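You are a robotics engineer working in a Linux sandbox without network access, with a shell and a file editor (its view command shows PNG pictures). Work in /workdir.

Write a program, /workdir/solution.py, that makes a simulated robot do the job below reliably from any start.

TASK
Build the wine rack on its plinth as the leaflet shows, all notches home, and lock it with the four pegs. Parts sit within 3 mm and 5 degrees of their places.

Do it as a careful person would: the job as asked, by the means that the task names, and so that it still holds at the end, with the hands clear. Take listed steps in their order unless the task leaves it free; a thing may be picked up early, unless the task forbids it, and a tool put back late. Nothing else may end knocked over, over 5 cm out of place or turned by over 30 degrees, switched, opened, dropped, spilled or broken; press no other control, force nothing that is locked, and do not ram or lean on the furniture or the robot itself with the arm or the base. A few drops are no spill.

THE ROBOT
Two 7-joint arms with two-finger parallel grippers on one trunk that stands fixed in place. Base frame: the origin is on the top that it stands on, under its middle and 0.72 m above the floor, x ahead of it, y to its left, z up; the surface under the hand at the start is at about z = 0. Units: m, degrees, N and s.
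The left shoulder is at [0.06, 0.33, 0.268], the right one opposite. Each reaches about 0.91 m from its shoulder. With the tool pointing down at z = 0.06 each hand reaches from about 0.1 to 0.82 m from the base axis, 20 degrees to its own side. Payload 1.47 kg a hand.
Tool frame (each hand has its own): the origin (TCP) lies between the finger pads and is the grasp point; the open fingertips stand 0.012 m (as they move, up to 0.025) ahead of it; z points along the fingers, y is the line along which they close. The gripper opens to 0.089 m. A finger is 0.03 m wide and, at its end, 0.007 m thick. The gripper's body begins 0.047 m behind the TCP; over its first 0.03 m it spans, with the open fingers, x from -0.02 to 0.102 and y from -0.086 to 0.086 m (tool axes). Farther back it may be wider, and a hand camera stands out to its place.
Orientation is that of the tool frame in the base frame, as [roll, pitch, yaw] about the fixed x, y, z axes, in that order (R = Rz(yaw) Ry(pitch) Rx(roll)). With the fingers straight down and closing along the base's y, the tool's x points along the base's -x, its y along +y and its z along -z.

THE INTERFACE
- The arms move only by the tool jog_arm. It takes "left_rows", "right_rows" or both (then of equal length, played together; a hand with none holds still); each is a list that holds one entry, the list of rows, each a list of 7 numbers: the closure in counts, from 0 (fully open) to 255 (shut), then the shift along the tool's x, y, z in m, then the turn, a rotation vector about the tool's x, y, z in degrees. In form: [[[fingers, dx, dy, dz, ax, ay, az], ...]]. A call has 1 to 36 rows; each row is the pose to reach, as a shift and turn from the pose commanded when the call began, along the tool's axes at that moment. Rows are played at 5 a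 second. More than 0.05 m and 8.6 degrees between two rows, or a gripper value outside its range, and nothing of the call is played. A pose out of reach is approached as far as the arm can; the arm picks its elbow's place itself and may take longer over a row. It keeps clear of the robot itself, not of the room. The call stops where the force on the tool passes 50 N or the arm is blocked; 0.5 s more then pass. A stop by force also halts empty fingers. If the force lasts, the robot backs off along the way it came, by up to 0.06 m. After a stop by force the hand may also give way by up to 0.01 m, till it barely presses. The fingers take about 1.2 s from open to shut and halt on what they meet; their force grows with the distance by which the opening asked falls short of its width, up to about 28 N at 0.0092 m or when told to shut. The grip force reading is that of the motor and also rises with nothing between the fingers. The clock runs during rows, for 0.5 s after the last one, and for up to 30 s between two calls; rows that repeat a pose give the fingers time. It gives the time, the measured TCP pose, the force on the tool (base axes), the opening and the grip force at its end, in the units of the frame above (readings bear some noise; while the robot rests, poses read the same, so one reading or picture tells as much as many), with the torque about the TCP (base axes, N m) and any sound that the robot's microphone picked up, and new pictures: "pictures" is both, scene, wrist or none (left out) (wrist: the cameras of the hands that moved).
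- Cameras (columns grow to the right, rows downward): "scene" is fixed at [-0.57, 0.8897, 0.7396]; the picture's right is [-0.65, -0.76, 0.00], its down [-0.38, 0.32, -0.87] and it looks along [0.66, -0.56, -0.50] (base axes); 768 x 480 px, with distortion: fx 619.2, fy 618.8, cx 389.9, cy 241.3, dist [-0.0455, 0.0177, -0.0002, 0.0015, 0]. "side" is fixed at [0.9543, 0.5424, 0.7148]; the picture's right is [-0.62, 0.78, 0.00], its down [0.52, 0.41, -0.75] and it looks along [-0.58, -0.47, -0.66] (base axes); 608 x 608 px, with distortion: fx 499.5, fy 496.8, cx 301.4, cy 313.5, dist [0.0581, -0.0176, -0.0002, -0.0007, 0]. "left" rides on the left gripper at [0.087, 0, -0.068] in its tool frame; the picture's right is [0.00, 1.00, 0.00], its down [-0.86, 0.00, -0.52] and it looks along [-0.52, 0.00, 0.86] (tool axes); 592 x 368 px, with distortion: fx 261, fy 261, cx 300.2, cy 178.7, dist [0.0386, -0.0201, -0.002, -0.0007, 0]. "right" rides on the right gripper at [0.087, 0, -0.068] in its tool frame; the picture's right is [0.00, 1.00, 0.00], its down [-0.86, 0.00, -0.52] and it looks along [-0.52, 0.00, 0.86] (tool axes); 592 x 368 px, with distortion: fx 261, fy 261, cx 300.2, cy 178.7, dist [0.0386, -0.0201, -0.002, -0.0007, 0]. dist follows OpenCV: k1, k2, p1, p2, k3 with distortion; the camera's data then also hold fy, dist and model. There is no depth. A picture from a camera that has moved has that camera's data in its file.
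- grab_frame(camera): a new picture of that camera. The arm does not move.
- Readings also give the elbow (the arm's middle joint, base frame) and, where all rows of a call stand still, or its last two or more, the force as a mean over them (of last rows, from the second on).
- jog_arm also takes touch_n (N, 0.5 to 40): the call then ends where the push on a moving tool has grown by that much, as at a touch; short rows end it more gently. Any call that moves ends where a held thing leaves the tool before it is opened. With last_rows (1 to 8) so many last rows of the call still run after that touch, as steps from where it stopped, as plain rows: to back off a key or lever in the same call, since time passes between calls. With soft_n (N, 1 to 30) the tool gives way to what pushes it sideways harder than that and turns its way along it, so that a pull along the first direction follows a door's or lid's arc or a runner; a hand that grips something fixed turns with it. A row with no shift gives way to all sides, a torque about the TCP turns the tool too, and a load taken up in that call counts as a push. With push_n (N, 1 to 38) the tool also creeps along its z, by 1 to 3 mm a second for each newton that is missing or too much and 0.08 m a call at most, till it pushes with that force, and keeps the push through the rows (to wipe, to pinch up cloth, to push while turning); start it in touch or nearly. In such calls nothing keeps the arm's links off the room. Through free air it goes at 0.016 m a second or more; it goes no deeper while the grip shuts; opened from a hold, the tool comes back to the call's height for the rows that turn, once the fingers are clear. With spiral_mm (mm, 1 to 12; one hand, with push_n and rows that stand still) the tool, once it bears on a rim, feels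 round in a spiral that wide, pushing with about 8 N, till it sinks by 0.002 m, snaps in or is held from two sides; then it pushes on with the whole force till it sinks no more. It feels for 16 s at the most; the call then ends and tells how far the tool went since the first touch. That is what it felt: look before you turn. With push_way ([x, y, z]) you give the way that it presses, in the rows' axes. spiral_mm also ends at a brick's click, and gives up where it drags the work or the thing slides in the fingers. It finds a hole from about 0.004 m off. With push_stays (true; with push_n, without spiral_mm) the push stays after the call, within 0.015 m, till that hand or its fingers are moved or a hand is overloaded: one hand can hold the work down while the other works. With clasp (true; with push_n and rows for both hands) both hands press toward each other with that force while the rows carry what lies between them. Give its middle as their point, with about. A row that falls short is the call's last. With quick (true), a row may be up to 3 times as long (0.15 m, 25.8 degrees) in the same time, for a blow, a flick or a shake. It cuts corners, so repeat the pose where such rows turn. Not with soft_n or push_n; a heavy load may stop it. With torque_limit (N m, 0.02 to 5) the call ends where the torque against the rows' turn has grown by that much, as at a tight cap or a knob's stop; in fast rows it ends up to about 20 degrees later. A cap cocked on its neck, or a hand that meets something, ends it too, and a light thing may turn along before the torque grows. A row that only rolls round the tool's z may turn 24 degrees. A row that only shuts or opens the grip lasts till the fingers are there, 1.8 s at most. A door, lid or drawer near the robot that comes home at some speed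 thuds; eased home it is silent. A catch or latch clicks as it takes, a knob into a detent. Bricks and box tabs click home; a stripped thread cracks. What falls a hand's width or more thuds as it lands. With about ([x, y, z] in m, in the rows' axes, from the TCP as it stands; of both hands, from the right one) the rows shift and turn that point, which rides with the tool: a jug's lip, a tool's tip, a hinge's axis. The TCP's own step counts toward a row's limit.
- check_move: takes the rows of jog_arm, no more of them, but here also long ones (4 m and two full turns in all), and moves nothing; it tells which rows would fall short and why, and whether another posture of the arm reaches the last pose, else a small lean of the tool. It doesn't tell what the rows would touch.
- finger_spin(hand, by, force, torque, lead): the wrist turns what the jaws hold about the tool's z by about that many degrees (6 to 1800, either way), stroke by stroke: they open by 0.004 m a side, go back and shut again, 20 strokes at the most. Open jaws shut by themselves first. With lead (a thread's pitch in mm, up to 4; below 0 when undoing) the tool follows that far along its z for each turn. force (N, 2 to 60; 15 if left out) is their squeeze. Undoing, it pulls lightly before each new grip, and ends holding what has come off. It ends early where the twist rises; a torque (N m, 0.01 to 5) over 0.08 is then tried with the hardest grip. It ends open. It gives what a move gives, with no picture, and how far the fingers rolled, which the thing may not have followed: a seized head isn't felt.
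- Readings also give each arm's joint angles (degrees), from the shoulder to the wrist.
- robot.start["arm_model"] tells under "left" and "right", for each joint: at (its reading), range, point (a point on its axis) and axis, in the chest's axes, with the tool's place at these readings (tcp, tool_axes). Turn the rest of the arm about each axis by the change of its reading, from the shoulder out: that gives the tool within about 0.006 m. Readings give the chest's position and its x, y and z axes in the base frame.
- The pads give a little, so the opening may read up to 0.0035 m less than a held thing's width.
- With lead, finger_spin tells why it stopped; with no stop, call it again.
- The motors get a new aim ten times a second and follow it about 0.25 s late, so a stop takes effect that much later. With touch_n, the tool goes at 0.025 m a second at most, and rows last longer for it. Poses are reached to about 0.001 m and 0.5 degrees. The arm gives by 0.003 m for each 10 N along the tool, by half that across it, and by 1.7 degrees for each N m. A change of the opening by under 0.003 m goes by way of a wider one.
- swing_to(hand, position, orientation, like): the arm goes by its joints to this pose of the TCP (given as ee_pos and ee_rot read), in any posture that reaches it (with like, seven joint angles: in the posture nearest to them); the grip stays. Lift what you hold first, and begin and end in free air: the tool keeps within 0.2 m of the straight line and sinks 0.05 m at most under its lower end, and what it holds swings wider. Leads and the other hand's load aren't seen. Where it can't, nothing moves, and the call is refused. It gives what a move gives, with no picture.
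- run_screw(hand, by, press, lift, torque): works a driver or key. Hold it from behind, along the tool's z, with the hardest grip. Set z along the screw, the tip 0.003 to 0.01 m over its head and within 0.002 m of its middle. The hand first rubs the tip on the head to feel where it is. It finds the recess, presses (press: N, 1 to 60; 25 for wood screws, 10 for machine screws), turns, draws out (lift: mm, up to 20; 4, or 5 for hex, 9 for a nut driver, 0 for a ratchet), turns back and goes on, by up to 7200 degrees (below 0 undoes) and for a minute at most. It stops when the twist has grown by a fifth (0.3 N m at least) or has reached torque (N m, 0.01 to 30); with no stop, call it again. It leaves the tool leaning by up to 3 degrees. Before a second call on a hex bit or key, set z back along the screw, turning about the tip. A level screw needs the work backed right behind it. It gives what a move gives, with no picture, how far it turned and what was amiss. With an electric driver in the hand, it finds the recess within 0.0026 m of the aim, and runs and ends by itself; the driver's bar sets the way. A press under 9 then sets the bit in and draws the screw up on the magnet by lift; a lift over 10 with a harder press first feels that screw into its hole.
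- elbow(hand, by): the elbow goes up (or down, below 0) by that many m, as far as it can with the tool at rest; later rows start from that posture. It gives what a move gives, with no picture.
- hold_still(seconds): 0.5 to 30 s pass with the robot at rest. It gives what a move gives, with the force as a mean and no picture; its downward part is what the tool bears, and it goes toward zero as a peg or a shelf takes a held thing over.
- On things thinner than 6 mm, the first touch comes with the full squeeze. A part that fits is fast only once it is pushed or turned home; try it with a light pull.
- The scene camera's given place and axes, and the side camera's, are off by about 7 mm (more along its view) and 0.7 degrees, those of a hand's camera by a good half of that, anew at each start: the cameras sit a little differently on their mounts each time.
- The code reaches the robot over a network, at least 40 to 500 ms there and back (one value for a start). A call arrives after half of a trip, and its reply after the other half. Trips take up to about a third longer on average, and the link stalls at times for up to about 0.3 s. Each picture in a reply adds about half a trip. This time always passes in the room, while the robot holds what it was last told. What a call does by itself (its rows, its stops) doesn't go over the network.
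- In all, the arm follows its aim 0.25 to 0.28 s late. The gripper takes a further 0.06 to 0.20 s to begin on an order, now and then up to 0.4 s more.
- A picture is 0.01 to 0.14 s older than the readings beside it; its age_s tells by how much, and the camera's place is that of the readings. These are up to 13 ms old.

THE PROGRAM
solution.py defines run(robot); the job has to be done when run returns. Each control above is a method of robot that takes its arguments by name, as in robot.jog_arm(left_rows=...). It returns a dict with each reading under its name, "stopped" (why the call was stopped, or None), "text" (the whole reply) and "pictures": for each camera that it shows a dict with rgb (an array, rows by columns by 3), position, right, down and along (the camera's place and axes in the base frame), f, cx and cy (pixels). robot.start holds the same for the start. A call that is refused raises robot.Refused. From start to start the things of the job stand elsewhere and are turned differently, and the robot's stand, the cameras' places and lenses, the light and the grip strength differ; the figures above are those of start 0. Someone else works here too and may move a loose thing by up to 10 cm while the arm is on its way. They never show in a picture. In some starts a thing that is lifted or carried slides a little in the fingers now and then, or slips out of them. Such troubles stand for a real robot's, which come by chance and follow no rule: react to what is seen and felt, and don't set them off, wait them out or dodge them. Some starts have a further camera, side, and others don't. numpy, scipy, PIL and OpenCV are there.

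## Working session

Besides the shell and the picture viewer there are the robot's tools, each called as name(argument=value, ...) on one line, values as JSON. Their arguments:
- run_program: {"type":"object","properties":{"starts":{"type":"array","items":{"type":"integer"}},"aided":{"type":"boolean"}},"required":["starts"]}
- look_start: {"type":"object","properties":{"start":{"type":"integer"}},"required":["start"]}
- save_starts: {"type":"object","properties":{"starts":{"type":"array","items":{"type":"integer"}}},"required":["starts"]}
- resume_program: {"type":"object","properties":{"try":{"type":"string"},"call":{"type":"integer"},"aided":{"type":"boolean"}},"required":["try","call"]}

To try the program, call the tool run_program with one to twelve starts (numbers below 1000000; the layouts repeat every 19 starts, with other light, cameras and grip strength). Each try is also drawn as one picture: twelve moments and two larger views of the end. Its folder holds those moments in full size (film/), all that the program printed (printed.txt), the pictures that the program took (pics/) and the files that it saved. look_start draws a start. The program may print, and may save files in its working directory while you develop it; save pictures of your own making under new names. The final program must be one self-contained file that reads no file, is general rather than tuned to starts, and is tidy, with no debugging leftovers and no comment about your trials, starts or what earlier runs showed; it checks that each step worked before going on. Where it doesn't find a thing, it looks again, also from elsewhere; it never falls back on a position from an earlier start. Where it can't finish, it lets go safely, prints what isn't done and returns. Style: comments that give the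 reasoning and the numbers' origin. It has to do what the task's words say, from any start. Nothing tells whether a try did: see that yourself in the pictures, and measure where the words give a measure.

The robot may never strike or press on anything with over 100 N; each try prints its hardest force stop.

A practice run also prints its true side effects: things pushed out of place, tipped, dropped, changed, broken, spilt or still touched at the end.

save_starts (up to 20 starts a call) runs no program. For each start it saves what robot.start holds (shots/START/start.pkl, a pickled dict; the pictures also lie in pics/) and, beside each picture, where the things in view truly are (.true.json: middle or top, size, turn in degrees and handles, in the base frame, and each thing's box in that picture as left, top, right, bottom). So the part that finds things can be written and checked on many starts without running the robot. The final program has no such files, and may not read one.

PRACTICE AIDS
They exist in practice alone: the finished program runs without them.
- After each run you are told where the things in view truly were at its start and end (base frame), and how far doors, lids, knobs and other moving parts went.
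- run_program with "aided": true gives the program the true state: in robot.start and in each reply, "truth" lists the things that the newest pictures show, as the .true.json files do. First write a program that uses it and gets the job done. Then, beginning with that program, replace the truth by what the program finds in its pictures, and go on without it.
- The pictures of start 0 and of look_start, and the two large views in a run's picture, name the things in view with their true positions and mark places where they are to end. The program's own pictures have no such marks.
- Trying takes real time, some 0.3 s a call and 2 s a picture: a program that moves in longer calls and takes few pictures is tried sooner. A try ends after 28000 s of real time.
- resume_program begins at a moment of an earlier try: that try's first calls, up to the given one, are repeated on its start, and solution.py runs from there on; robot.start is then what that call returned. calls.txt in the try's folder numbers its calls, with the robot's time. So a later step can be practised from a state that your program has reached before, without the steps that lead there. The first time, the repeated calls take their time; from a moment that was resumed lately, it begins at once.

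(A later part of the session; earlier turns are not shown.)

View /workdir/runs/046_start127/film.png

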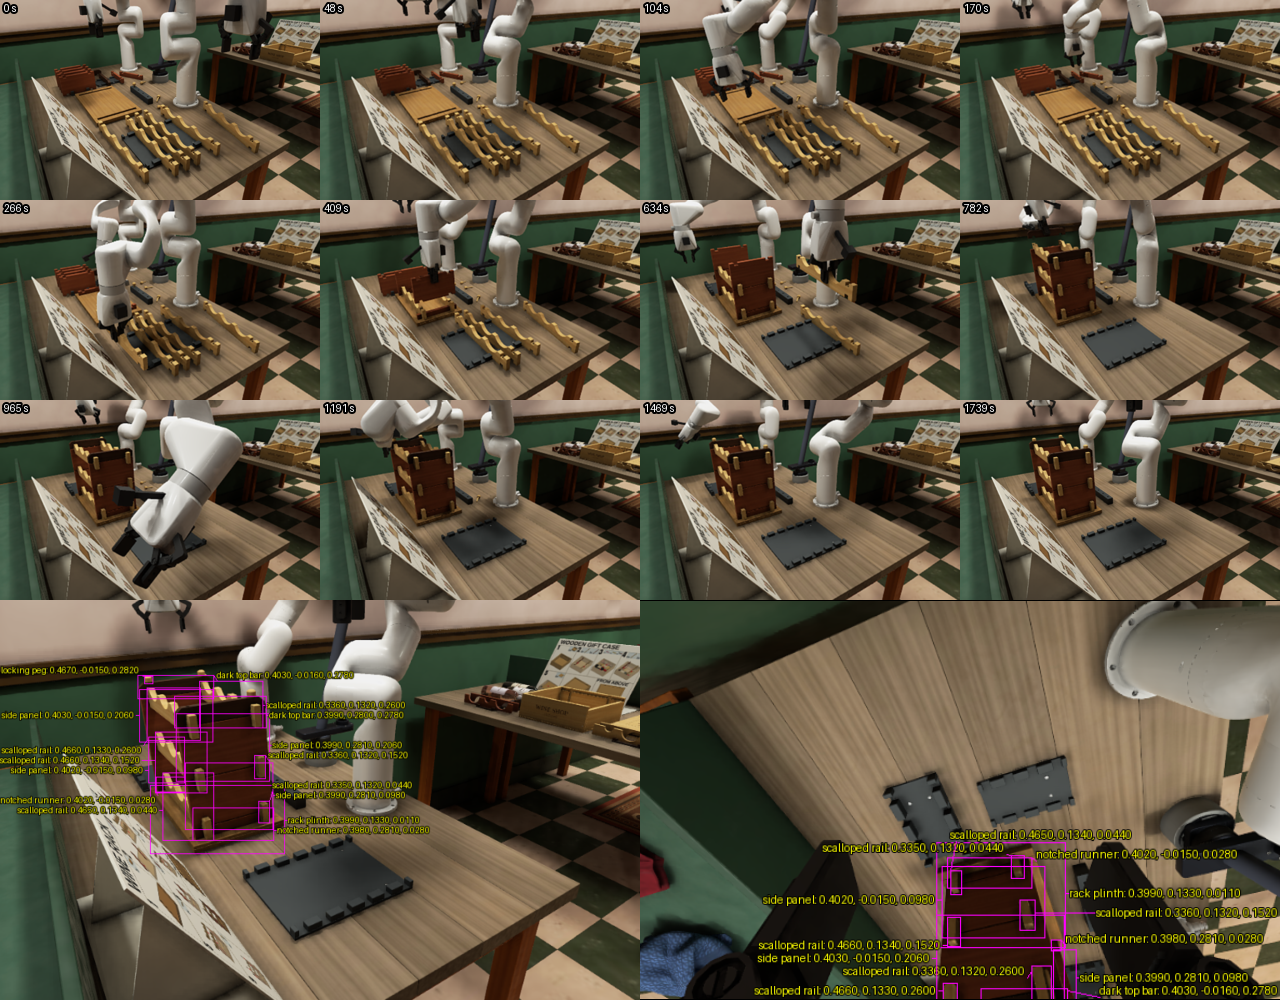

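```bash
cd /workdir && cat src/80_work.py
```

```text
# ---------------------------------------------------------------- taking and putting

IN_PADS = play(4, 0.3, 4, 0.4, 3, 0.4)  # in the tool's axes: a thing may slide and turn between the pads, no more
BY_LUG = play(2, 1, 4, 4, 2, 2)  # a part that is held by a lug droops by some degrees, as the pads give
SHIFTED = play(1, 1, 0.4, 0.1, 0.1, 0.3)  # the plinth, which is loose


class Worker(Planner):
    """Takes things and puts them down or into the rack, checking each step."""

    def sagged(self, hand):
        """Poses to which a part in a hand may have slid down or swung between the pads, about where they grip it."""
        if not self.held[hand] or self.held[hand][0].shape is PEG:
            return []
        body, in_hand = self.held[hand]
        face = np.array(list(itertools.product(np.linspace(-PAD, PAD, 11), [0],
                                               tip_ahead(THICK) - np.linspace(0, 0.03, 11))))
        off = body.shape.distance(apply(inverse(in_hand), face))
        pads = self.tool(hand) @ shift(*face[off <= max(off.min(), 0)].mean(0))
        down = unit(-pads[2, :3] * (1, 0, 1))
        moves = [shift(*(down * way)) @ turn(in_hand[:3, 1], angle)
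                 for angle in (0, 5, -5, 11, -11, 18, -18) for way in (0, 0.007, 0.014, 0.021, 0.028)][1:]
        if by_lug(body.shape, in_hand):  # the part's weight has a long lever on so small a patch
            moves = [turn(Y, side * angle) for angle in range(7, 78, 7) for side in (1, -1)] + moves
        return [pads @ move @ inverse(pads) @ body.pose for move in moves]

    def still_held(self, hand):
        """Whether a hand's own camera shows a part that hangs by a lug held as before. It notes the new hold."""
        body, in_hand = self.held[hand]
        view = self.look(hand)
        self.measure(body, [view], about(BY_LUG, in_hand), 12, self.sagged(hand))
        self.held[hand] = body, inverse(view.tool) @ body.pose
        return apart(in_hand, self.held[hand][1])[1] < 8

    def grasp(self, hand, body, grip, weights):
        """Comes in on a thing in stages, looking at it before each, and shuts the fingers on it."""
        self.views, giver = [], other(hand)
        for distances, options in (((0.05,), {"pace": 0.015}), ((0.018, 0), {"pace": 0.005, "touch_n": 5})):
            self.look(hand)
            if self.measure(body, self.views, weights, 9, self.sagged(giver)) is False:
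                raise Trouble("the %s is not where it was" % body)
            if self.held[giver]:
                self.held[giver] = body, inverse(self.tool(giver)) @ body.pose
            at = body.pose @ grip.before
            stopped = self.creep(hand, at, -at[:3, 2], distances, **options)
        self.note("  down", stopped, inverse(at) @ self.tool(hand), self.force(hand))
        if apart(at, self.tool(hand))[0] > 0.003:
            if "force" in (stopped or ""):  # the other hand, or this one the other way round, would fare no better
                self.shunned += [(h, q) for h in HANDS for a in (0, 180)
                                 for q in self.arms[h].postures(at @ turn(Z, a))]
            raise Trouble("the fingers did not get to the %s: %s" % (body, stopped))
        self.step(hand, gap=0, rest=1)
        miss = untwist(inverse(at) @ self.tool(hand))
        self.note("  shut", self.gap(hand), self.last[hand + "_grip_force"], twist(miss), self.force(hand))
        if abs(self.gap(hand) - grip.width) > 0.005:
            self.step(hand, gap=grip.gap, rest=1)
            raise Trouble("the fingers did not shut on the %s" % body)
        # The pads bring the thing into their middle plane; within that plane it stays where it was.
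        self.held[hand], self.views = (body, inverse(grip.after @ twist(miss * (1, 0, 1, 0, 1, 0)))), []

    def ready(self, hand, gap):
        """Gives an empty hand an opening, where there is room for that."""
        self.withdraw(hand)
        if abs(self.gap(hand) - gap) > 0.002:
            self.step(hand, gap=gap)

    def take(self, pick):
        hand, body, grip = pick[:3]
        self.note("take", hand, body, grip.cost, grip.before, grip.gap, body.pose)
        self.ready(hand, grip.gap)
        self.go(hand, pick.approach[0], then=[*pick.approach, *pick.lift])
        try:
            self.grasp(hand, body, grip, resting(body))
        except Trouble:
            self.shunned.append((hand, pick.approach[-1]))
            if "out of reach" not in self.last["text"]:  # else the hand has only stopped short
                self.lose(body)
            raise
        self.lift(pick)

    def hand_over(self, hand, out, grip, approach):
        """Holds a part out, has the other hand take it, and backs off."""
        body, taker = self.held[hand][0], other(hand)
        self.note("hand over", hand, out[0], approach[0], grip.after)
        self.ready(taker, grip.gap)
        self.go(hand, out[0], then=out)
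        if by_lug(body.shape, self.held[hand][1]) and not self.still_held(hand):
            raise Trouble("the %s has swung in the fingers" % body.shape.name)
        self.go(taker, approach[0], yields=False)
        try:
            self.grasp(taker, body, grip, play(4, 4, 4, 4, 3, 3))
        except Trouble:
            self.shunned.append((taker, approach[0]))
            self.line(taker, self.arms[taker].forward(approach[0])[0], pace=0.015)
            raise
        self.held[hand] = None
        self.step(hand, gap=self.gap(hand) + 0.008, rest=1)
        self.note("  given", self.force(hand), self.force(taker), self.torque(taker))
        self.step(hand, shift(z=-0.09), pace=0.015)

    def lift(self, pick):
        """Lifts by feel. No part weighs over 2 N, so 10 N of pull or a strong torque at the top means it is caught.

        It is then put back, to be levered off with about 20 N by the end that has more room, or else by the other."""
        hand, body, start = pick.hand, pick.body, self.tool(pick.hand)
        freeing = self.caught.pop(body, None) is not None
        for move in pick.moves:
            stopped = self.line(hand, move @ start, pace=0.005, touch_n=22 if freeing else 10)
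            self.note("  lift", stopped, self.gap(hand), self.force(hand), self.torque(hand) @ body.pose[:3, 1])
            if stopped not in (None, "out of reach"):
                break
        else:
            if freeing or abs(self.torque(hand) @ body.pose[:3, 1]) < 0.35:
                return
        self.line(hand, start, pace=0.005, touch_n=25)
        self.release(hand, pick.grip.gap)
        self.lose(body)
        points = body.shape.balls[:, :3]
        room = self.gaps(apply(body.pose, points)[:, None], np.zeros(1), [self.bench])
        end = np.sign(-pick.grip.after[0, 3] if freeing else points[:, 0] @ room)
        self.caught[body] = apply(body.pose, end * body.shape.high[0] * X)
        raise Trouble("the %s is caught on something" % body)

    def align(self, hand, place, slot, watched):
        """Measures the held thing and its seat in the same pictures, so that the cameras' errors drop out."""
        body, in_hand = self.held[hand]
        views = [self.look(other(hand))] if watched else []
        views.append(self.look(hand))
        if self.measure(self.plinth, views, SHIFTED) is False:
            self.lose(self.plinth)
            raise Trouble("the rack is not where it was")
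        if watched or body.shape is not PEG:  # a peg's own hand sees too little of it
            weights, guesses = about(BY_LUG if by_lug(body.shape, in_hand) else IN_PADS, in_hand), self.sagged(hand)
            self.measure(body, views[:1], weights, 12, guesses)
            if not self.measure(body, views, weights, 5) and body.shape is not PEG:  # the fingers may hide a peg
                if not self.measure(body, views, weights, 9, guesses):
                    raise Trouble("the %s is not seen in the hand" % body.shape.name)
            self.held[hand] = body, inverse(views[-1].tool) @ body.pose
            self.note("  in hand", in_hand, self.held[hand][1])
        return self.seat(place, slot, views)

    def seat(self, place, slot, views):
        """Where a thing has to go: the plinth's groove, the notches of the two parts under it, or a bar's hole."""
        seat = self.plinth.pose @ slot
        offsets = []
        for number in [p.number for p in PLACES if p.layer == place.layer - 1]:
            part = self.built[number]
            planned = part.pose
            span = RAIL_SPAN if part.shape is RAIL else SIDE_SPAN
            notch = min(((s * span, 0, part.shape.high[2]) for s in (-1, 1)),
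                        key=lambda n: np.linalg.norm(apply(planned, n) - seat[:3, 3]))
            if place.shape is not PEG or np.linalg.norm(apply(planned, notch) - seat[:3, 3]) < 0.03:
                self.measure(part, views, SEATED, 4)
                offsets.append([apply(inverse(seat) @ where, notch) for where in (planned, part.pose)])
                part.pose = planned
        if not offsets:
            return seat
        planned, found = np.moveaxis(offsets, 1, 0)
        yaw = math.degrees(np.ptp(planned[:, 0]) and np.diff(found[:, 1])[0] / np.diff(planned[:, 0])[0])
        return seat @ flat(*(found - planned).mean(0), yaw)

    def release(self, hand, gap, leave=True):
        body, in_hand = self.held[hand]
        body.pose, self.held[hand], self.views = self.tool(hand) @ in_hand, None, []
        self.step(hand, gap=gap, rest=1)
        if leave:
            self.step(hand, shift(z=-0.06), pace=0.015)

    def height(self, hand, seat):
        return (self.tool(hand) @ self.held[hand][1])[2, 3] - seat[2, 3]

    def log(self, tag, hand, seat, *more):
        self.note("  " + tag, inverse(seat) @ self.tool(hand) @ self.held[hand][1], self.force(hand), self.torque(hand), *more)

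    def sink(self, hand, seat):
        """Lowers what the hand holds till it bears on something. Returns whether it is then home."""
        way = self.tool(hand)[:3, :3].T @ Z * -(self.height(hand, seat) + 0.005)
        self.step(hand, pose(way), pace=0.002, touch_n=7)
        self.log("sink", hand, seat, bool(self.last["stopped"]))
        return self.height(hand, seat) < HOME

    def wiggle(self, hand, seat, radius):
        """Pushes down lightly and moves the thing about in a small loop, till the notches' lead-ins take it."""
        to_tool = inverse(self.tool(hand))
        centre = shift(z=self.height(hand, seat)) @ seat @ inverse(self.held[hand][1])
        loop = [shift(radius * cosd(a), radius * sind(a)) for a in range(0, 361, 45)] + [np.eye(4)] * 3
        self.jog(hand, [untwist(to_tool @ move @ centre) for move in loop], push_n=4,
                 push_way=(-to_tool[:3, 2]).tolist())
        self.log("wiggle", hand, seat, self.last["stopped"])

    def insert(self, hand, place, seat):
        """Lowers what the hand holds onto its seat and feels about there. Returns whether it went home.

        A peg's tip finds its hole from 1.5 mm off. Dragged over the bar it would stick and swing the peg between
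        the pads, so it is lifted from try to try, first to the two sides toward which it can swing."""
        at, over = seat @ inverse(self.held[hand][1]), place.entry - place.release
        self.creep(hand, at, Z, over + np.array([0.014, 0.007, 0.002]), pace=0.006)
        self.log("creep", hand, seat)
        for attempt, angle in enumerate((90, 270, 30, 210, 150, 330)[:6 if place.shape is PEG else 2]):
            if self.sink(hand, seat):
                return True
            if place.shape is PEG and self.height(hand, seat) > over - 0.003:
                aside = apply(turn(Z, angle), 0.0022 * unit(at[:3, 1] * (1, 1, 0)))
                self.creep(hand, shift(*aside) @ at, Z, over + np.array([0.005, 0.002]), pace=0.006)
            else:
                self.wiggle(hand, seat, 0.0018 if attempt else 0.001)
        return self.sink(hand, seat)

    def watching(self, hand, place, put):
        """Up to four postures from which the other hand can watch a put: a part's two ends, or a peg's shaft."""
        body, in_hand = self.held[hand]
        end = 0 if body.shape is PEG else body.shape.high[0] - 0.02
        points = apply(put.target, [(x, 0, place.entry + 0.02 if end else -0.01) for x in (-end, end)])
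        return itertools.islice(self.lookouts(hand, points, (put.target @ inverse(in_hand))[:3, 1], put.postures), 4)

    def stand_by(self, hand, place, put):
        """Takes the other hand to where it watches a put. Returns whether it got there."""
        for q in self.watching(hand, place, put):
            with contextlib.suppress(Blocked):
                self.go(other(hand), q, yields=False)
                return True
        return False

    def fit_in(self, hand, place, put):
        body = self.held[hand][0]
        slot = inverse(self.plinth.pose) @ put.target
        self.note("fit", hand, place.shape.name, slot, put.postures[0])
        self.go(hand, put.postures[0], then=put.postures)
        watched = self.stand_by(hand, place, put)
        self.note("  watched", watched, self.joints(other(hand)))
        with self.attempt(hand, put.postures[0]):
            for _ in range(3):
                seat = self.align(hand, place, slot, watched)
                if self.insert(hand, place, seat):
                    break
                self.slide(hand, (place.entry - place.release + HOVER - self.height(hand, seat)) * Z, pace=0.008)
            else:
                self.lose(self.plinth)  # so that the rack gets a good look
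                raise Trouble("the %s does not go in" % body.shape.name)
        self.release(hand, put.gap, leave=body.shape is not PEG)
        self.build_in(body, place.number, shift(z=-place.release) @ slot)
        if body.shape is not PEG or not self.press(hand, body):
            views = [self.look(h) for h in HANDS if watched or h == hand]
            self.measure(self.plinth, views, SHIFTED)
            self.check(place.number, views)

    def press(self, hand, peg):
        """Pushes a peg home with the lower edge of the shut fingers, 3 mm past the middle of its head.

        They aim 6 mm too deep, which gives 5 to 10 N. Returns whether the head stopped them at the right height."""
        tool = self.tool(hand)
        edge = np.array([-math.copysign(PAD, tool[2, 0]), 0, tip_ahead(0)])
        over = apply(peg.pose, PEG_HEAD * Z) + 0.003 * tool[:3, 2] * (1, 1, 0)
        at = pose(over - tool[:3, :3] @ edge, tool[:3, :3])
        clear = at[2, 3] - tool[2, 3] + 0.022  # over the head, should it have stayed where it was let go
        self.slide(hand, clear * Z, pace=0.01)
        self.line(hand, shift(z=0.022) @ at, gap=0, pace=0.002, rest=2)
        self.line(hand, shift(z=-0.006) @ at, pace=0.002, touch_n=10)
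        self.note("  press", inverse(at) @ self.tool(hand), (self.tool(hand) - at)[2, 3], self.force(hand))
        if self.tool(hand)[2, 3] - at[2, 3] > HOME:  # a tight one gets up to 25 N
            self.line(hand, shift(z=-0.008) @ at, pace=0.002, touch_n=15)
        home = abs(self.tool(hand)[2, 3] - at[2, 3]) < HOME + 0.0005
        self.slide(hand, 0.02 * Z, pace=0.01)
        self.step(hand, shift(z=-0.05), gap=0.03, pace=0.015)
        return home

    def check(self, number, views):
        """Makes sure that a built part is home at both ends."""
        body = self.built[number]
        planned = body.pose
        if not self.measure(body, views, IN_RACK, 12) or off_home(body, planned) > HOME:
            self.take_out(number)
            raise Trouble("the %s is not home" % body)
        body.pose = planned

    def set_down(self, hand, where, put):
        """Lowers what the hand holds to rest at `where`, by feel, and looks at how it came to rest."""
        body = self.held[hand][0]
        self.note("set down", hand, body.shape.name, put.target)
        self.go(hand, put.postures[0], then=put.postures)
        at = put.target @ inverse(self.held[hand][1])
        self.creep(hand, at, Z, (0.02, -0.002), pace=0.004, touch_n=3)
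        self.log("down", hand, put.target, self.last["stopped"])
        self.release(hand, put.gap)
        body.pose = where
        if self.measure(body, [self.look(hand)], resting(body), 12) is False:
            self.lose(body)
            raise Trouble("the %s is not where it was put" % body)
```

```bash
cd /workdir && cat src/85_build.py src/90_run.py
```

```text
# ---------------------------------------------------------------- the job

SIDEWAYS = play(3, 3, 1, 0.1, 0.2, 0.5)  # the plinth or a built part, which can slide but not rise
SQUARE = 0.0012  # with the top this near its place, the joints' play keeps every layer under it within 2.4 mm


class Builder(Worker):
    """Works through the leaflet one step at a time, each chosen from how things stand."""

    def __init__(self, robot):
        super().__init__(robot)
        self.peg_spots = []  # where a peg can still be taken when the rack stands

    def loose(self, shape):
        return [body for body in self.lying_about() if body.shape is shape and body.base is None]

    def targets(self, places):
        """The poses in which a part may be let go at some places, and from how high it comes."""
        turns = range(0, 360, 30) if places[0].shape is PEG else (0, 180)
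        poses = [shift(z=p.release) @ self.plinth.pose @ p.slot @ turn(Z, a) for p in places for a in turns]
        return poses, places[0].entry - places[0].release + HOVER

    @contextlib.contextmanager
    def finished(self):
        """Plans in the room as it will be when only the pegs are left."""
        bodies = self.bodies
        self.bodies = [b for b in bodies if b.shape not in LAYERS]
        self.bodies += [Body(p.shape, self.plinth.pose @ p.slot, self.plinth) for p in PLACES if p.shape is not PEG]
        try:
            yield
        finally:
            self.bodies = bodies

    def test_of_spots(self, shape):
        """A test of whether a thing that waits at some pose can be brought from there to its place."""
        places = [p for p in PLACES if p.shape is shape and p.number not in self.built]
        targets = self.targets([p for p in places if p.layer == places[0].layer])
        room = self.finished if shape is PEG else contextlib.nullcontext
        body, grips, tried = Body(shape, stance(shape)), [], set()
        with room():
            for grip, hand in itertools.product(grips_for(body), HANDS):
                key = hand, grip.after.round(4).tobytes()
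                if firm(shape, grip.after) and key not in tried and len(grips) < 10:
                    if all(h != hand or apart(g.after, grip.after)[1] > 5 for h, g in grips):
                        tried.add(key)
                        grips += [(hand, grip)] * bool(self.best_put(hand, (body, inverse(grip.after)), *targets))

        def useful(where):
            body.pose = where
            with room():
                return any(self.plan_pick(hand, body, grip) for hand, grip in grips)
        return useful

    def plan_relay(self, bodies):
        """A pick with which one of the things can be put where it is easier to get, or None."""
        ways = [(body, grips_for, True) for body in bodies if body in self.caught and body.shape is not PEG]
        ways += [(body, grips_for, False) for body in bodies]
        ways += [(body, odd_peg_grips, False) for body in bodies if body.shape is PEG]
        for body, grips_of, levered in ways:
            picks = []
            for hand, _, grip in self.picks([body], grips_of):
                fit_for = body.shape is not PEG or from_above(PEG, grip.after)
                if fit_for and all(p.hand != hand or apart(p.grip.before, grip.before)[1] > 25 for p in picks):
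                    picks += filter(None, [self.plan_pick(hand, body, grip, levered)])
                    if len(picks) > 4:
                        break
            holds = [(pick.hand, inverse(pick.grip.after)) for pick in picks]
            upright = [hold for hold in holds if from_above(body.shape, inverse(hold[1]))]
            upright.sort(key=lambda hold: round(laid(body.shape, stance(body.shape), hold[1])[2, 3] / 0.004))
            wait = upright and self.plan_wait(body, upright, self.test_of_spots(body.shape))
            for pick, (hand, in_hand) in zip(picks, holds):
                if in_hand is wait[1] if wait else body.shape is not PEG and self.plan_handover(hand, (body, in_hand)):
                    return pick
        return None

    def walled_in(self):
        """The pegs that the finished rack would keep the hands from."""
        pegs = []
        with self.finished():
            for peg in self.loose(PEG):
                if not any(apart(peg.pose, spot)[0] < 0.003 for spot in self.peg_spots):
                    if any(self.plan_pick(*option) for option in self.picks([peg]) if firm(PEG, option[2].after)):
                        self.peg_spots.append(peg.pose)
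                    else:
                        pegs.append(peg)
        return pegs

    def deliver(self, hand):
        """Builds in what a hand holds or, if that can't be done now or with this grip, puts it down."""
        (body, in_hand), places = self.held[hand], self.open_places()
        if body.shape is places[0].shape and firm(body.shape, inverse(in_hand)):
            puts = itertools.islice(self.puts(hand, self.held[hand], *self.targets(places)), 10)
            options = [(min(places, key=lambda p: apart(self.plinth.pose @ p.slot, put.target)[0]), put)
                       for put in puts]
            watched = (option for option in options if any(True for _ in self.watching(hand, *option)))
            if options:
                return self.fit_in(hand, *next(watched, options[0]))
        upright = [(hand, in_hand)] * int(from_above(body.shape, inverse(in_hand)))
        wait = upright and self.plan_wait(body, upright, self.test_of_spots(body.shape))
        handover = not wait and body.shape is not PEG and self.plan_handover(hand, self.held[hand])
        if handover:
            return self.hand_over(hand, *handover)
        wait = wait or self.plan_wait(body, [(hand, in_hand)], lambda where: True)
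        if wait is None:
            self.shunned = []
            raise Trouble("no place to put the %s down" % body.shape.name)
        return self.set_down(hand, *wait[2:])

    def in_the_way(self):
        """The loose things that have tumbled, and so may bear on others, or that lie on the plinth or the rack."""
        local = {body: apply(inverse(self.plinth.pose) @ body.pose, body.shape.balls[:, :3])
                 for shape in PARTS for body in self.loose(shape)}
        return [body for body, points in local.items()
                if tumbled(body) or (abs(points[:, :2]) < PLINTH.high[:2]).all(1).any()]

    def advance(self):
        """Does the next thing that needs doing."""
        if self.lost:
            return self.search()
        for hand in HANDS:
            if self.held[hand]:
                return self.deliver(hand)
        places = self.open_places()
        due, in_the_way = self.loose(places[0].shape), self.in_the_way()
        pick = self.plan_move([body for body in due if body in in_the_way], *self.targets(places))
        pick = pick or self.plan_relay(in_the_way) or places[0].shape is not PEG and self.plan_relay(self.walled_in())
        pick = pick or self.plan_move(due, *self.targets(places)) or self.plan_relay(due)
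        if not pick:
            if not self.shunned:  # with no posture ruled out, the things may not be where they are thought to be
                for body in due:
                    self.lose(body)
                self.lost += [Body(places[0].shape, self.plinth.pose)] * (not due)
            self.shunned = []
            raise Trouble("no way to bring a %s to its place" % places[0].shape.name)
        return self.take(pick)

    def build(self):
        """Goes on till all is built, or till one part has met with 10 setbacks or taken 30 steps.

        A search in vain counts as four setbacks, since it has covered the whole bench three times."""
        most = steps = setbacks = 0
        while len(self.built) < len(PLACES):
            searching = bool(self.lost)
            try:
                self.advance()
            except Trouble as trouble:
                setbacks += 4 if searching else 1
                if setbacks >= 10:
                    raise
                print("Setback:", trouble)
            steps += 1
            if len(self.built) > most:
                most, steps, setbacks, self.shunned = len(self.built), 0, 0, []
            if steps >= 30:
                raise Trouble("no headway")

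    def look_round(self, aside):
        """Views of the whole rack from each side that a hand gets to, some degrees `aside` from square on."""
        self.views = []
        for side in range(0, 360, 90):
            headings = [yaw_of(self.plinth.pose) + side + aside * share for share in (1, 0.5, -1, -0.5, 1.5, -1.5)]
            self.look_at(apply(self.plinth.pose, 0.18 * Z), 0.44, tilts=(58, 48, 68), skip=self.built.values(),
                         headings=headings)
        return self.views

    def lean(self, views):
        """How far each top bar sits to the side of its place over the plinth, as a shift in the base's axes.

        Plinth and top are fitted in the same views. A single one takes an error of height for a shift; those from
        several sides cancel it. The pale top rails show better than the dark bars, and hold these to 0.3 mm."""
        seen, moves = [len(views) > 1, self.measure(self.plinth, views, SIDEWAYS, alone=True)], []
        for rail in [self.built[place.number] for place in PLACES if place.layer == len(LAYERS) - 2]:
            planned = rail.pose
            seen.append(self.measure(rail, views, SIDEWAYS))
            moves.append(rail.pose @ inverse(planned))
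            rail.pose = planned
        if not all(seen):
            raise Trouble("the rack is not seen well enough to tell whether it stands square")
        return {bar: (np.mean([apply(move, bar.middle) for move in moves], 0) - bar.middle) * (1, 1, 0)
                for bar in self.all(BAR)}

    def nudge(self, bar, off):
        """Takes hold of a built top bar that is `off` its place and slides it back, with the layers under it."""
        planned, level = bar.pose, [grip for grip in board_grips(BAR, True) if np.allclose(grip.before, grip.after)]
        for hand, _, grip in self.picks([bar], lambda _: level):
            approach = self.plan_approach(hand, planned @ grip.before, grip.gap)
            if approach is not None:
                break
        else:
            raise Trouble("no way to take hold of the %s" % bar)
        self.note("nudge", hand, off * 1000, grip.after, grip.gap)
        self.ready(hand, grip.gap)
        self.go(hand, approach[-1], then=approach)
        try:
            bar.pose = shift(*off) @ planned
            with self.attempt(hand, approach[0]):
                self.grasp(hand, bar, grip, SHIFTED)
            target = shift(*-off) @ bar.pose @ inverse(self.held[hand][1])
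        finally:
            bar.pose, self.held[hand] = planned, None  # it stays a part of the rack
        self.line(hand, target, pace=0.001, touch_n=6)  # the upper layers weigh about 9 N and slide with half that
        self.step(hand, gap=grip.gap, rest=1)
        self.step(hand, shift(z=-0.06), pace=0.015)

    def square_up(self):
        """Brings the top of the rack over the plinth, one end at a time, till the pictures show it there.

        Each joint has 0.3 mm of play either way and the grooves more, and every part that is fitted drags the ones
        under it a little. Over seven layers that can add up to the 3 mm by which a part may be off."""
        for aside in (30, -30) * 3:
            try:
                bar, off = max(self.lean(self.look_round(aside)).items(), key=lambda item: np.linalg.norm(item[1]))
                self.note("lean", len(self.views), bar, off * 1000)
                if np.linalg.norm(off) < SQUARE:
                    return
                self.nudge(bar, off)
            except Trouble as trouble:
                print("Setback:", trouble)
        raise Trouble("the rack's top may still be to the side of its place")

    def let_go(self, hand):
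        """Puts down what a hand holds: on a free place if there is a way to one, else where it is, by feel."""
        wait = self.plan_wait(self.held[hand][0], [(hand, self.held[hand][1])], lambda where: True)
        if wait:
            with contextlib.suppress(Trouble):
                self.set_down(hand, *wait[2:])
        if self.held[hand]:
            self.slide(hand, -self.tool(hand)[2, 3] * Z, pace=0.012, touch_n=4)
            self.release(hand, self.gap(hand) + 0.01)

    def finish(self):
        """Leaves both hands empty and well clear of the rack, and tells what isn't done."""
        self.shunned = []
        for hand in HANDS:
            with contextlib.suppress(Trouble):
                if self.held[hand]:
                    self.let_go(hand)
                if self.built:
                    self.retire(hand, np.c_[apply(self.plinth.pose, [(x, 0, 0.17) for x in (-0.08, 0.08)]), (0.2, 0.2)])
        missing = collections.Counter(place.shape.name for place in PLACES if place.number not in self.built)
        if missing:
            print("Not built in:", ", ".join("%d x %s" % (count, name) for name, count in missing.items()))
        else:
            print("The rack is built and pegged.")


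def run(robot):
    builder = Builder(robot)
    try:
        builder.survey()
        builder.build()
        builder.square_up()
    except Trouble as trouble:
        print("Stopped:", trouble)
    finally:
        builder.finish()
```

```bash
cd /workdir && cat src/60_watch.py; cat src/65_search.py
```

```text
# ---------------------------------------------------------------- looking about

FLAT = play(15, 15, 0.2, 0.1, 0.1, 5)  # a thing that lies flat on the table
PROPPED = play(10, 10, 3, 1.5, 2.5, 4)  # a part, which may rest on a holder with one end
ROLLED = play(5, 5, 5, 15, 15, 1)  # a peg
ANYHOW = play(8, 8, 8, 8, 4, 4)  # a part that has fallen
SEATED = play(0.4, 0.4, 0.3, 0.4, 0.1, 0.2)  # a part in the rack, as far as the play in the notches allows
KIT = {LEAFLET: 1, PLINTH: 1, PANEL: 4, RAIL: 6, RUNNER: 2, BAR: 2, BLOCK: 1, **dict.fromkeys(HOLDERS, 1), PEG: 4}


def freedom(shape):
    return ROLLED if shape is PEG else PROPPED if shape in LAYERS else FLAT


def resting(body):
    """Weights for seeing once more a thing whose height and lean are known."""
    return about(play(10, 10, 0.5, 0.5, 0.5, 5), pose(rotation=body.pose[:3, :3]))


def beyond_doubt(match):
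    """Whether a fit shows a thing that might as well be elsewhere. Wrong poses get a share of up to 0.5."""
    return match.share > 0.55 and match.weakest > 0.4 and match.count >= 80


class Watcher(Mover):
    """Takes pictures with the hands' cameras and keeps the list of bodies true to them."""

    def __init__(self, robot):
        super().__init__(robot)
        self.cameras = {h: Camera() for h in HANDS}
        self.views = []  # those taken since a thing was last moved
        self.bench = None
        self.rounds = 0  # of pictures over the whole bench

    def all(self, shape):
        return [body for body in self.bodies if body.shape is shape]

    @property
    def plinth(self):
        return next(body for body in self.bodies + self.lost if body.shape is PLINTH)

    @contextlib.contextmanager
    def keeping_off(self, where, boxes):
        """Adds a body that no picture shows, to keep the arms off places where unknown things may be."""
        unseen = Body(Shape("unseen", None, [], boxes), where)
        self.bodies.append(unseen)
        try:
            yield unseen
        finally:
            self.bodies.remove(unseen)

    def look(self, hand):
        picture = self.robot.grab_frame(camera=hand)["pictures"][hand]
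        behind_wrist = (self.arm_balls[hand][1] < 4).sum()
        centres, radii, _ = self.balls(other(hand), self.joints(other(hand)))
        balls = np.vstack([self.trunk, np.c_[centres[0], radii], self.balls_now(hand)[:behind_wrist]])
        view = View(picture, self.cameras[hand], self.tool(hand), self.gap(hand), balls)
        self.views.append(view)
        for holder, load in self.held.items():
            if load:
                load[0].pose = (view.tool if holder == hand else self.tool(holder)) @ load[1]
        return view

    def visible(self):
        return [body for body in self.bodies if body.shape.colour]

    def best_fit(self, body, starts, views, weights, reach, alone=False):
        """Fits a body from several poses, till one fit is plainly right, and leaves it at the best."""
        best = None
        for start in starts:
            body.pose = start
            match = fit({body: (start, weights)}, views, self.visible(), reach, alone=alone)[body]
            merit = match.share + 0.3 * match.weakest - 8 / (match.count + 1)  # a few marks find edges anywhere
            if best is None or merit > best[0]:
                best = merit, match, body.pose
            if match.share > 0.66 and match.weakest > 0.55 and match.count > 50:
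                break
        _, match, body.pose = best
        return match

    def measure(self, body, views, weights, reach=6, guesses=(), alone=False):
        """Fits a body to fresh views, from where it should be and from any other guesses at its pose.

        Returns whether they show it near one of these, or None if too little of it is in sight to tell."""
        before = body.pose
        match = self.best_fit(body, [before, *guesses], views, weights, reach, alone)
        self.note("  measure", body.shape.name, *match, inverse(before) @ body.pose)
        seen = None if match.count < 15 else bool(match.share > 0.42 and match.weakest > 0.25)  # good: 0.6 and 0.45
        if not seen:
            body.pose = before
        return seen

    def viewpoints(self, hand, points, sights, skip):
        """Postures with a free sight on some points, whose middle then lies 10 degrees over the picture's, clear of
        the fingers. A sight is the heading and the tilt of the view, a turn of the picture, and a distance."""
        mount, middle = self.cameras[hand].mount, np.mean(points, 0)
        lean = math.degrees(math.asin(-mount[0, 2])) - 10
        for heading, tilt, roll, distance in sights:
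            slant = turn(Z, heading) @ turn(Y, -tilt) @ turn(Z, roll)
            tool = slant @ DOWN @ turn(Y, lean)
            eye = middle + distance * slant[:3, 2]
            tool[:3, 3] = eye - tool[:3, :3] @ mount[:3, 3]
            q = self.arms[hand].posture(tool)
            if q is None or abs(q[4]) > 100 or self.clearance(hand, q, load=self.held[hand])[0] < 0.025:
                continue
            lines = np.linspace(eye, points, 16)[:-2].reshape(-1, 3)
            gaps = [body.distance(lines).min() for body in self.bodies if body.shape.colour and body not in skip]
            if min(*gaps, between_balls(lines[None], np.zeros(len(lines)), self.trunk)[0]) > 0.008:
                yield q, eye

    def look_at(self, point, distance, roll=0, tilts=(0, 20, 35, 50), hands=None, skip=(), headings=None):
        """A view of a point from about that far, by the nearer hand if it can; None if there is no way."""
        for hand in hands or sorted(HANDS, key=lambda h: np.linalg.norm(point - self.arms[h].shoulder)):
            outward = math.degrees(math.atan2(*(point - self.arms[hand].shoulder)[1::-1]))
            bearings = np.subtract(headings, outward) if headings else (0, 50, -50, 100, -100)
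            sights = [(outward + bearing, tilt, roll + more - bearing, distance) for tilt in tilts
                      for bearing in (bearings if tilt else (0,)) for more in (0, 40, -40, 80, -80, 180)]
            for q, eye in itertools.islice(self.viewpoints(hand, point[None], sights, skip), 3):
                with contextlib.suppress(Blocked):
                    self.go(hand, q, sight=np.c_[np.linspace(eye, point, 5)[:4], np.linspace(0.05, 0.4 * distance, 4)])
                    return self.look(hand)
        return None

    def lookouts(self, hand, points, normal, postures):
        """Postures from which the other hand can watch some points along a normal while this one goes through some
        postures. A hand's own camera looks along what it holds and can't tell a slide from a tilt; from the side,
        both show."""
        watcher, heading = other(hand), math.degrees(math.atan2(normal[1], normal[0]))
        centres, radii, on_arm = self.balls(hand, postures, load=self.held[hand])
        swept = np.c_[centres.reshape(-1, 3), np.tile(radii, len(centres))]
        arm = np.c_[centres[0], radii][:on_arm]
        options = itertools.product((0, 22, -22, 40, -40, 55, -55), (62, 50, 74, 38), (0, 90, -90, 180),
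                                    (0.27, 0.35, 0.46, 0.6))
        options = sorted(options,  # best: square on, nearly level, upright and near
                         key=lambda o: (o[0] / 35) ** 2 + ((o[1] - 62) / 22) ** 2 + abs(o[2]) / 400 + o[3] / 0.1)
        sights = [(heading + side + o[0], *o[1:]) for o in options for side in (0, 180)]
        watched = [self.held[hand][0]] + [body for body in self.bodies if body.base]
        for q, eye in self.viewpoints(watcher, points, sights, watched):
            lines = np.linspace(eye, points, 12).reshape(1, -1, 3)
            if between_balls(*self.balls(watcher, q)[:2], swept)[0] > 0.04:
                if between_balls(lines, np.zeros(lines.shape[1]), arm)[0] > 0.01:
                    yield q

    # ---- the first survey

    def find_room(self):
        """Finds the bench, and with it the wall. Till then the hands only rise, draw in and turn where they are."""
        for hand in HANDS:
            rise = max(0.32 - self.tool(hand)[2, 3], 0.005)  # the leaflet is 0.265 m tall
            self.slide(hand, rise * Z, gap=OPEN, pace=0.04)
            out = (self.tool(hand)[:3, 3] - self.arms[hand].shoulder) * (1, 1, 0)
            inward = -unit(out) * max(np.linalg.norm(out) - 0.48, 0)  # farther out, not every turn can be reached
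            self.slide(hand, inward + (0.42 - self.tool(hand)[2, 3]) * Z, pace=0.04)
            self.look(hand)
        for lean in (0, -25):  # the second round looks farther out
            for hand in HANDS:
                centre, arm = self.tool(hand)[:3, 3], self.arms[hand]
                postures = [arm.posture(flat(*centre, yaw) @ DOWN @ turn(Y, lean), self.joints(hand))
                            for yaw in (180, 90, -90, 0)]
                postures = sorted((q for q in postures if q is not None),
                                  key=lambda q: q[6] * -np.sign(self.joints(hand)[6]))
                for q in postures:
                    if self.clearance(hand, self.steps(self.joints(hand), q), idle=True).min() > 0.01:
                        self._swing(hand, self.joints(hand), q)
                        self.look(hand)
            for camera in self.cameras.values():
                camera.learn_table([view for view in self.views if view.camera is camera])
            where = find_bench(self.views)
            if where is not None:
                self.bench = Body(BENCH, where)
                fit({self.bench: (where, FLAT)}, self.views, [], 12)
                self.bodies.append(self.bench)
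                return
        raise Trouble("the bench was not found")

    def scan(self):
        """Pictures of the whole bench from about 0.42 m; each round takes them from other places and sides."""
        number, self.rounds = self.rounds, self.rounds + 1
        step = 0.09 * sind(125 * number)
        spots = [apply(self.bench.pose, (x + step, y * (-1) ** i + step / 2, 0))
                 for i, x in enumerate((-0.46, -0.16, 0.14, 0.44)) for y in (-0.19, 0.13)]
        for i, spot in enumerate(spots):
            self.look_at(spot, 0.44, (60, -60, 150)[(i + number) % (3 if number else 2)])

    def missing(self, shape):
        return KIT[shape] - len(self.all(shape))

    def adopt(self, shape):
        """Adds the missing things of a kind that the latest views show. Returns places where more of them may be."""
        known = [b for b in self.lying_about() if shape is PEG or b.shape not in HOLDERS]
        if shape is PEG:
            found = peg_candidates(self.views, self.bench.pose, known)
        else:
            found = upright_candidates(shape, self.views, self.bench.pose, known, KIT[shape] + 2)
        if shape is HOLDERS[2] and self.all(PANEL):  # the panels hide most of their holder, so it is sought under them
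            middle = np.mean([panel.middle for panel in self.all(PANEL)], 0)
            found.append((flat(*middle[:2], 0, yaw_of(self.all(PANEL)[0].pose) + 90), 0.3))
        # Real things score 0.45 or more and 0.6 of their marks find an edge; holders are dark and mostly covered.
        faint = shape in HOLDERS + (LEAFLET,)
        least_score, least_share = (0.2, 0.35) if faint else (0.35, 0.58 if shape is PEG else 0.45)
        leads = []
        for where, score in sorted(found, key=lambda c: -c[1]):
            body = Body(shape, where)
            if not self.missing(shape) or score < 0.2 or self.overlaps(body):
                continue
            if score >= least_score:
                first = shape is PLINTH and not any(camera.known for camera in self.cameras.values())
                reach = 5 if shape in LAYERS else 9
                prior = {body: (where, freedom(shape))}
                share, count, _ = fit(prior, self.views, known + [self.bench], reach, first)[body]
                self.note("found", body, score, share, count)
                if share > least_share and count >= 30 and not self.overlaps(body):
                    lost = [b for b in self.lost if b.shape is shape]
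                    if lost:  # it stays the same body, with what is known of it
                        nearest = min(lost, key=lambda b: np.linalg.norm(b.middle - body.middle))
                        nearest.pose, body = body.pose, nearest
                        self.lost.remove(body)
                    self.bodies.append(body)
                    continue
            leads.append(body.middle)
        return leads

    def note(self, *what):
        pass

    def overlaps(self, body):
        """Whether the core of a body lies inside one that it could be mistaken for."""
        core = apply(body.pose, body.shape.balls[:, :3] if body.shape in LAYERS + (PEG,) else body.shape.boxes.mean(2))
        return any(b.distance(core).min() < (0 if b.shape is PEG else -0.002) for b in self.lying_about()
                   if b is not body and (b.shape.colour == "grey") == (body.shape.colour == "grey"))

    def lying_about(self):
        """The things on the bench that are in neither hand."""
        held = [load[0] for load in self.held.values() if load]
        return [b for b in self.bodies if b.shape in KIT and b not in held and b.base not in self.lost]

    def settle(self, views):
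        """Fits all things and both cameras' mounts together."""
        seen = self.visible()
        priors = {b: (flat(*b.pose[:2, 3], 0, yaw_of(b.pose)) if freedom(b.shape) is FLAT else b.pose, freedom(b.shape))
                  for b in seen}
        return fit(priors, views, seen, 5, cameras=True)

    def survey(self):
        """Finds every thing of the job. Till then the arms keep above the tallest there could be."""
        with self.keeping_off(np.eye(4), [(0.215, 2, -2, 2, -1, 0.275), (-2, 2, -2, 2, -1, 0.12)]):
            self.find_room()
            while self.rounds < 3 and any(self.missing(shape) for shape in KIT if shape.colour != "grey"):
                self.scan()
                for shape in filter(self.missing, KIT):
                    self.adopt(shape)
                    if shape in (PLINTH, BLOCK) and self.all(PLINTH):
                        self.settle(self.views)
        if self.missing(LEAFLET) or self.missing(PLINTH):
            raise Trouble("the plinth or the leaflet was not found")
        # The mounts' turn and shift can only be told apart with near pictures too, taken from opposite sides.
        for hand in HANDS:
            ends = [apply(self.plinth.pose, (s * 0.12, 0, PLINTH_TOP)) for s in (-1, 1)]
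            end = min(ends, key=lambda point: np.linalg.norm(point - self.arms[hand].shoulder))
            for roll, tilts in ((80, (0, 20, 35, 50)), (-100, (0, 20, 35, 50)), (180, (35, 50))):
                self.look_at(end, 0.21, roll, tilts, [hand])
        self.settle(self.views)
        for camera in self.cameras.values():
            camera.known = True
        self.lost = [Body(shape, self.plinth.pose) for shape in PARTS for _ in range(self.missing(shape))]


# ---------------------------------------------------------------- things that are not where they were

IN_RACK = play(2, 2, 8, 2, 3, 1)  # a part that is over its place, home or not
HOME = 0.002  # a part counts as home within this; on a notch's edge it stands 10 mm higher


def off_home(body, planned):
    """How far either end of a part is over or under where it should be, less the 0.5 mm that pictures are good to."""
    return abs(apply(inverse(planned) @ body.pose, np.outer((-1, 1), body.shape.high * X))[:, 2]).max() - 0.0005


class Searcher(Watcher):
    """Keeps count of what is built in, and finds again what has fallen or been moved."""

    def __init__(self, robot):
        super().__init__(robot)
        self.built = {}  # number of a place: the body in it

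    def open_places(self):
        """The empty places of the lowest layer that has any."""
        empty = [place for place in PLACES if place.number not in self.built]
        return [place for place in empty if place.layer == empty[0].layer]

    def build_in(self, body, number, slot):
        body.base, body.on_base = self.plinth, slot
        self.built[number] = body

    def take_out(self, number):
        """Gives up as lost a built part that is out of its place, and all that rest on it."""
        for n in [n for n in self.built if n == number or PLACES[n].layer > PLACES[number].layer]:
            body = self.built.pop(n)
            body.base, body.pose = None, body.pose
            self.lose(body)

    def review(self):
        """Fits the loose things to the latest views, and gives up as lost those that should show there and don't."""
        for body in self.lying_about():
            if body.base is None and body.shape in PARTS + (PLINTH,):
                before, weights = body.pose, FLAT if body.shape is PLINTH else resting(body)
                share, count, weakest = self.best_fit(body, [before], self.views, weights, 4, alone=True)
                self.note("  review", body, share, count, weakest, inverse(before) @ body.pose)
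                if count < 60:
                    body.pose = before
                elif share < 0.4 or weakest < 0.2:
                    body.pose = before
                    self.lose(body)

    def review_rack(self):
        """The same for the built parts that are not yet held down at both ends: a falling or jammed one may have
        knocked or pulled them out. Lower ones are too well hidden to judge, and can't move without these."""
        layer = self.open_places()[0].layer
        for number in [n for n in sorted(self.built) if PLACES[n].layer >= layer - 1]:
            body, planned = self.built[number], self.built[number].pose
            match = self.best_fit(body, [planned], self.views, IN_RACK, 9)
            off, body.pose = off_home(body, planned), planned
            self.note("  rack", number, *match, off * 1000)
            if match.count > 150 and (match.share < 0.35 or off > 2 * HOME):
                return self.take_out(number)
        return None

    def fell_home(self, body):
        """Whether a lost thing shows in an open place, into which it has slipped. It then counts as built in."""
        for place in self.open_places():
            if place.shape is body.shape:
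                seat = self.plinth.pose @ place.slot
                probe = Body(body.shape, seat)
                match = self.best_fit(probe, [seat], self.views, IN_RACK, 5)
                self.note("  fell home?", place.number, *match, inverse(seat) @ probe.pose)
                if beyond_doubt(match) and off_home(probe, seat) < HOME:
                    self.build_in(body, place.number, place.slot)
                    return True
        return False

    def whereabouts(self, body):
        """Poses from which to fit a lost board: the last one known, then those that the latest views suggest."""
        last = body.pose
        yield last
        if body.shape is PLINTH:  # it is alike from both ends, but what is built on it may not be
            for where, _ in upright_candidates(PLINTH, self.views, self.bench.pose, self.lying_about(), 3):
                yield min((where, where @ turn(Z, 180)), key=lambda t: apart(t, last)[1])
        else:
            found = tumbled_candidates(body.shape, self.views, self.bench.pose, self.visible(), self.random)
            yield from (where for where, score in found if score > 0.1)

    def find_again(self, body):
        """Whether the latest views show a lost part, however it lies, or the plinth. It is then given that pose."""
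        last, shape = body.pose, body.shape
        weights = FLAT if shape is PLINTH else ANYHOW
        match = self.best_fit(body, self.whereabouts(body), self.views, weights, 9, alone=True)
        self.note("again", shape.name, *match, body.pose)
        if shape is PLINTH:  # its lower edges are lost in its own shadow
            found = match.share > 0.42 and match.weakest > 0.35
        else:
            distance, angle = apart(last, body.pose)
            unmoved = distance < 0.02 and angle < 15
            found = beyond_doubt(match) and not self.overlaps(body) and (unmoved or self.way_up(body))
        if not found:
            body.pose = last
        return found

    def way_up(self, body):
        """Turns a part's pose over if the latest views show it the other way up. Returns whether they can tell."""
        poses = body.pose, body.pose @ shift(z=body.shape.high[2]) @ turn(X, 180)
        if body.shape is PANEL:  # it has no top or bottom
            body.pose = max(poses, key=lambda where: where[2, 2])
            return True
        # Most edges fit either way up. Of the telling ones, 0.65 find an edge the right way up and 0.3 the wrong.
        shares = [self.best_fit(Body(body.shape.telling, where), [where], self.views, SEATED, 3).share
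                  for where in poses]
        self.note("  way up", shares)
        body.pose = poses[np.argmax(shares)]
        return max(shares) > 0.5

    def take_stock(self):
        """Finds in the latest views what is lost, and what else has moved. Returns places where a peg may be."""
        leads = []
        for _ in range(4):
            missing = sorted(self.lost, key=lambda body: body.shape is not PLINTH)
            for body in missing:
                if self.fell_home(body) or body.shape is not PEG and self.find_again(body):
                    self.lost.remove(body)
                    self.bodies.append(body)
            if any(body.shape is PEG for body in self.lost):
                leads = self.adopt(PEG)
            self.review()
            if not self.lost and self.open_places():  # a thing that is still lost may be what hides a built one
                self.review_rack()
            if not self.lost or set(self.lost) == set(missing):
                break
        return leads

    def hiding_places(self):
        """Boxes in the plinth's frame that hold the lost things: a part may stand on the bench or on the rack, and
        the rack may have been moved by 0.1 m."""
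        top = max([PLINTH_TOP] + [body.pose[2, 3] + body.shape.high[2] for body in self.built.values()])
        boxes = [(-2, 2, -2, 2, -1, PANEL.high[2] + HOLDER_FLOOR)]
        for shape in {body.shape for body in self.lost} - {PEG}:
            x, y = PLINTH.high[:2] + (0.1 if shape is PLINTH else 0.03)
            boxes.append((-x, x, -y, y, 0, top + shape.high[2]))
        return boxes

    def look_around(self, point, unseen):
        """Takes views of a place from above and from four sides, as far as the arms reach. The fingers come down to
        0.15 m over the point that is looked at, so that is raised till they are clear of what is unseen."""
        points = point + np.outer(np.arange(0, 0.4, 0.01), Z)
        point = points[np.argmax(unseen.distance(points + 0.15 * Z) > 0.03)]
        self.look_at(point, 0.38, skip=self.lying_about())
        for heading in np.arange(0, 360, 90) + 35 * (self.rounds - 1):
            self.look_at(point, 0.36, 0, (38, 25), skip=self.lying_about(),
                         headings=[heading + a for a in (0, 25, -25)])

    def search(self):
        """Looks for the lost things: around where they were last known, then all over the bench, and closely where
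        they turn up or might be."""
        for hand in HANDS:
            self.withdraw(hand)
            if not self.held[hand] and self.clearance(hand, self.joints(hand), OPEN, idle=True)[0] > 0.005:
                self.step(hand, gap=OPEN)  # out of the picture's middle
        self.views, sought, visited, leads, first_round = [], [], [], [], self.rounds
        while len(visited) < 7:
            sought += [body for body in self.lost if body not in sought]
            places = [body.middle * (1, 1, 0) + 0.03 * Z for body in self.lost]
            places += [body.middle for body in sought if body in self.bodies]
            if self.lost and self.rounds > first_round:
                places += leads[:2]
            places = [place for place in places if all(np.linalg.norm((place - seen)[:2]) > 0.14 for seen in visited)]
            if not places and (not self.lost or self.rounds >= first_round + 3):
                break
            with self.keeping_off(self.plinth.pose, self.hiding_places()) as unseen:
                for hand in HANDS * 3:
                    self.withdraw(hand)
                if places:
                    visited.append(places[0])
                    self.look_around(places[0], unseen)
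                else:
                    self.scan()
            leads = self.take_stock()
        if self.lost:
            names = ", ".join(body.shape.name for body in self.lost)
            self.lost = [body for body in self.lost if body.shape is not PEG]  # it is sought again when it is due
            raise Trouble("not found: " + names)
```

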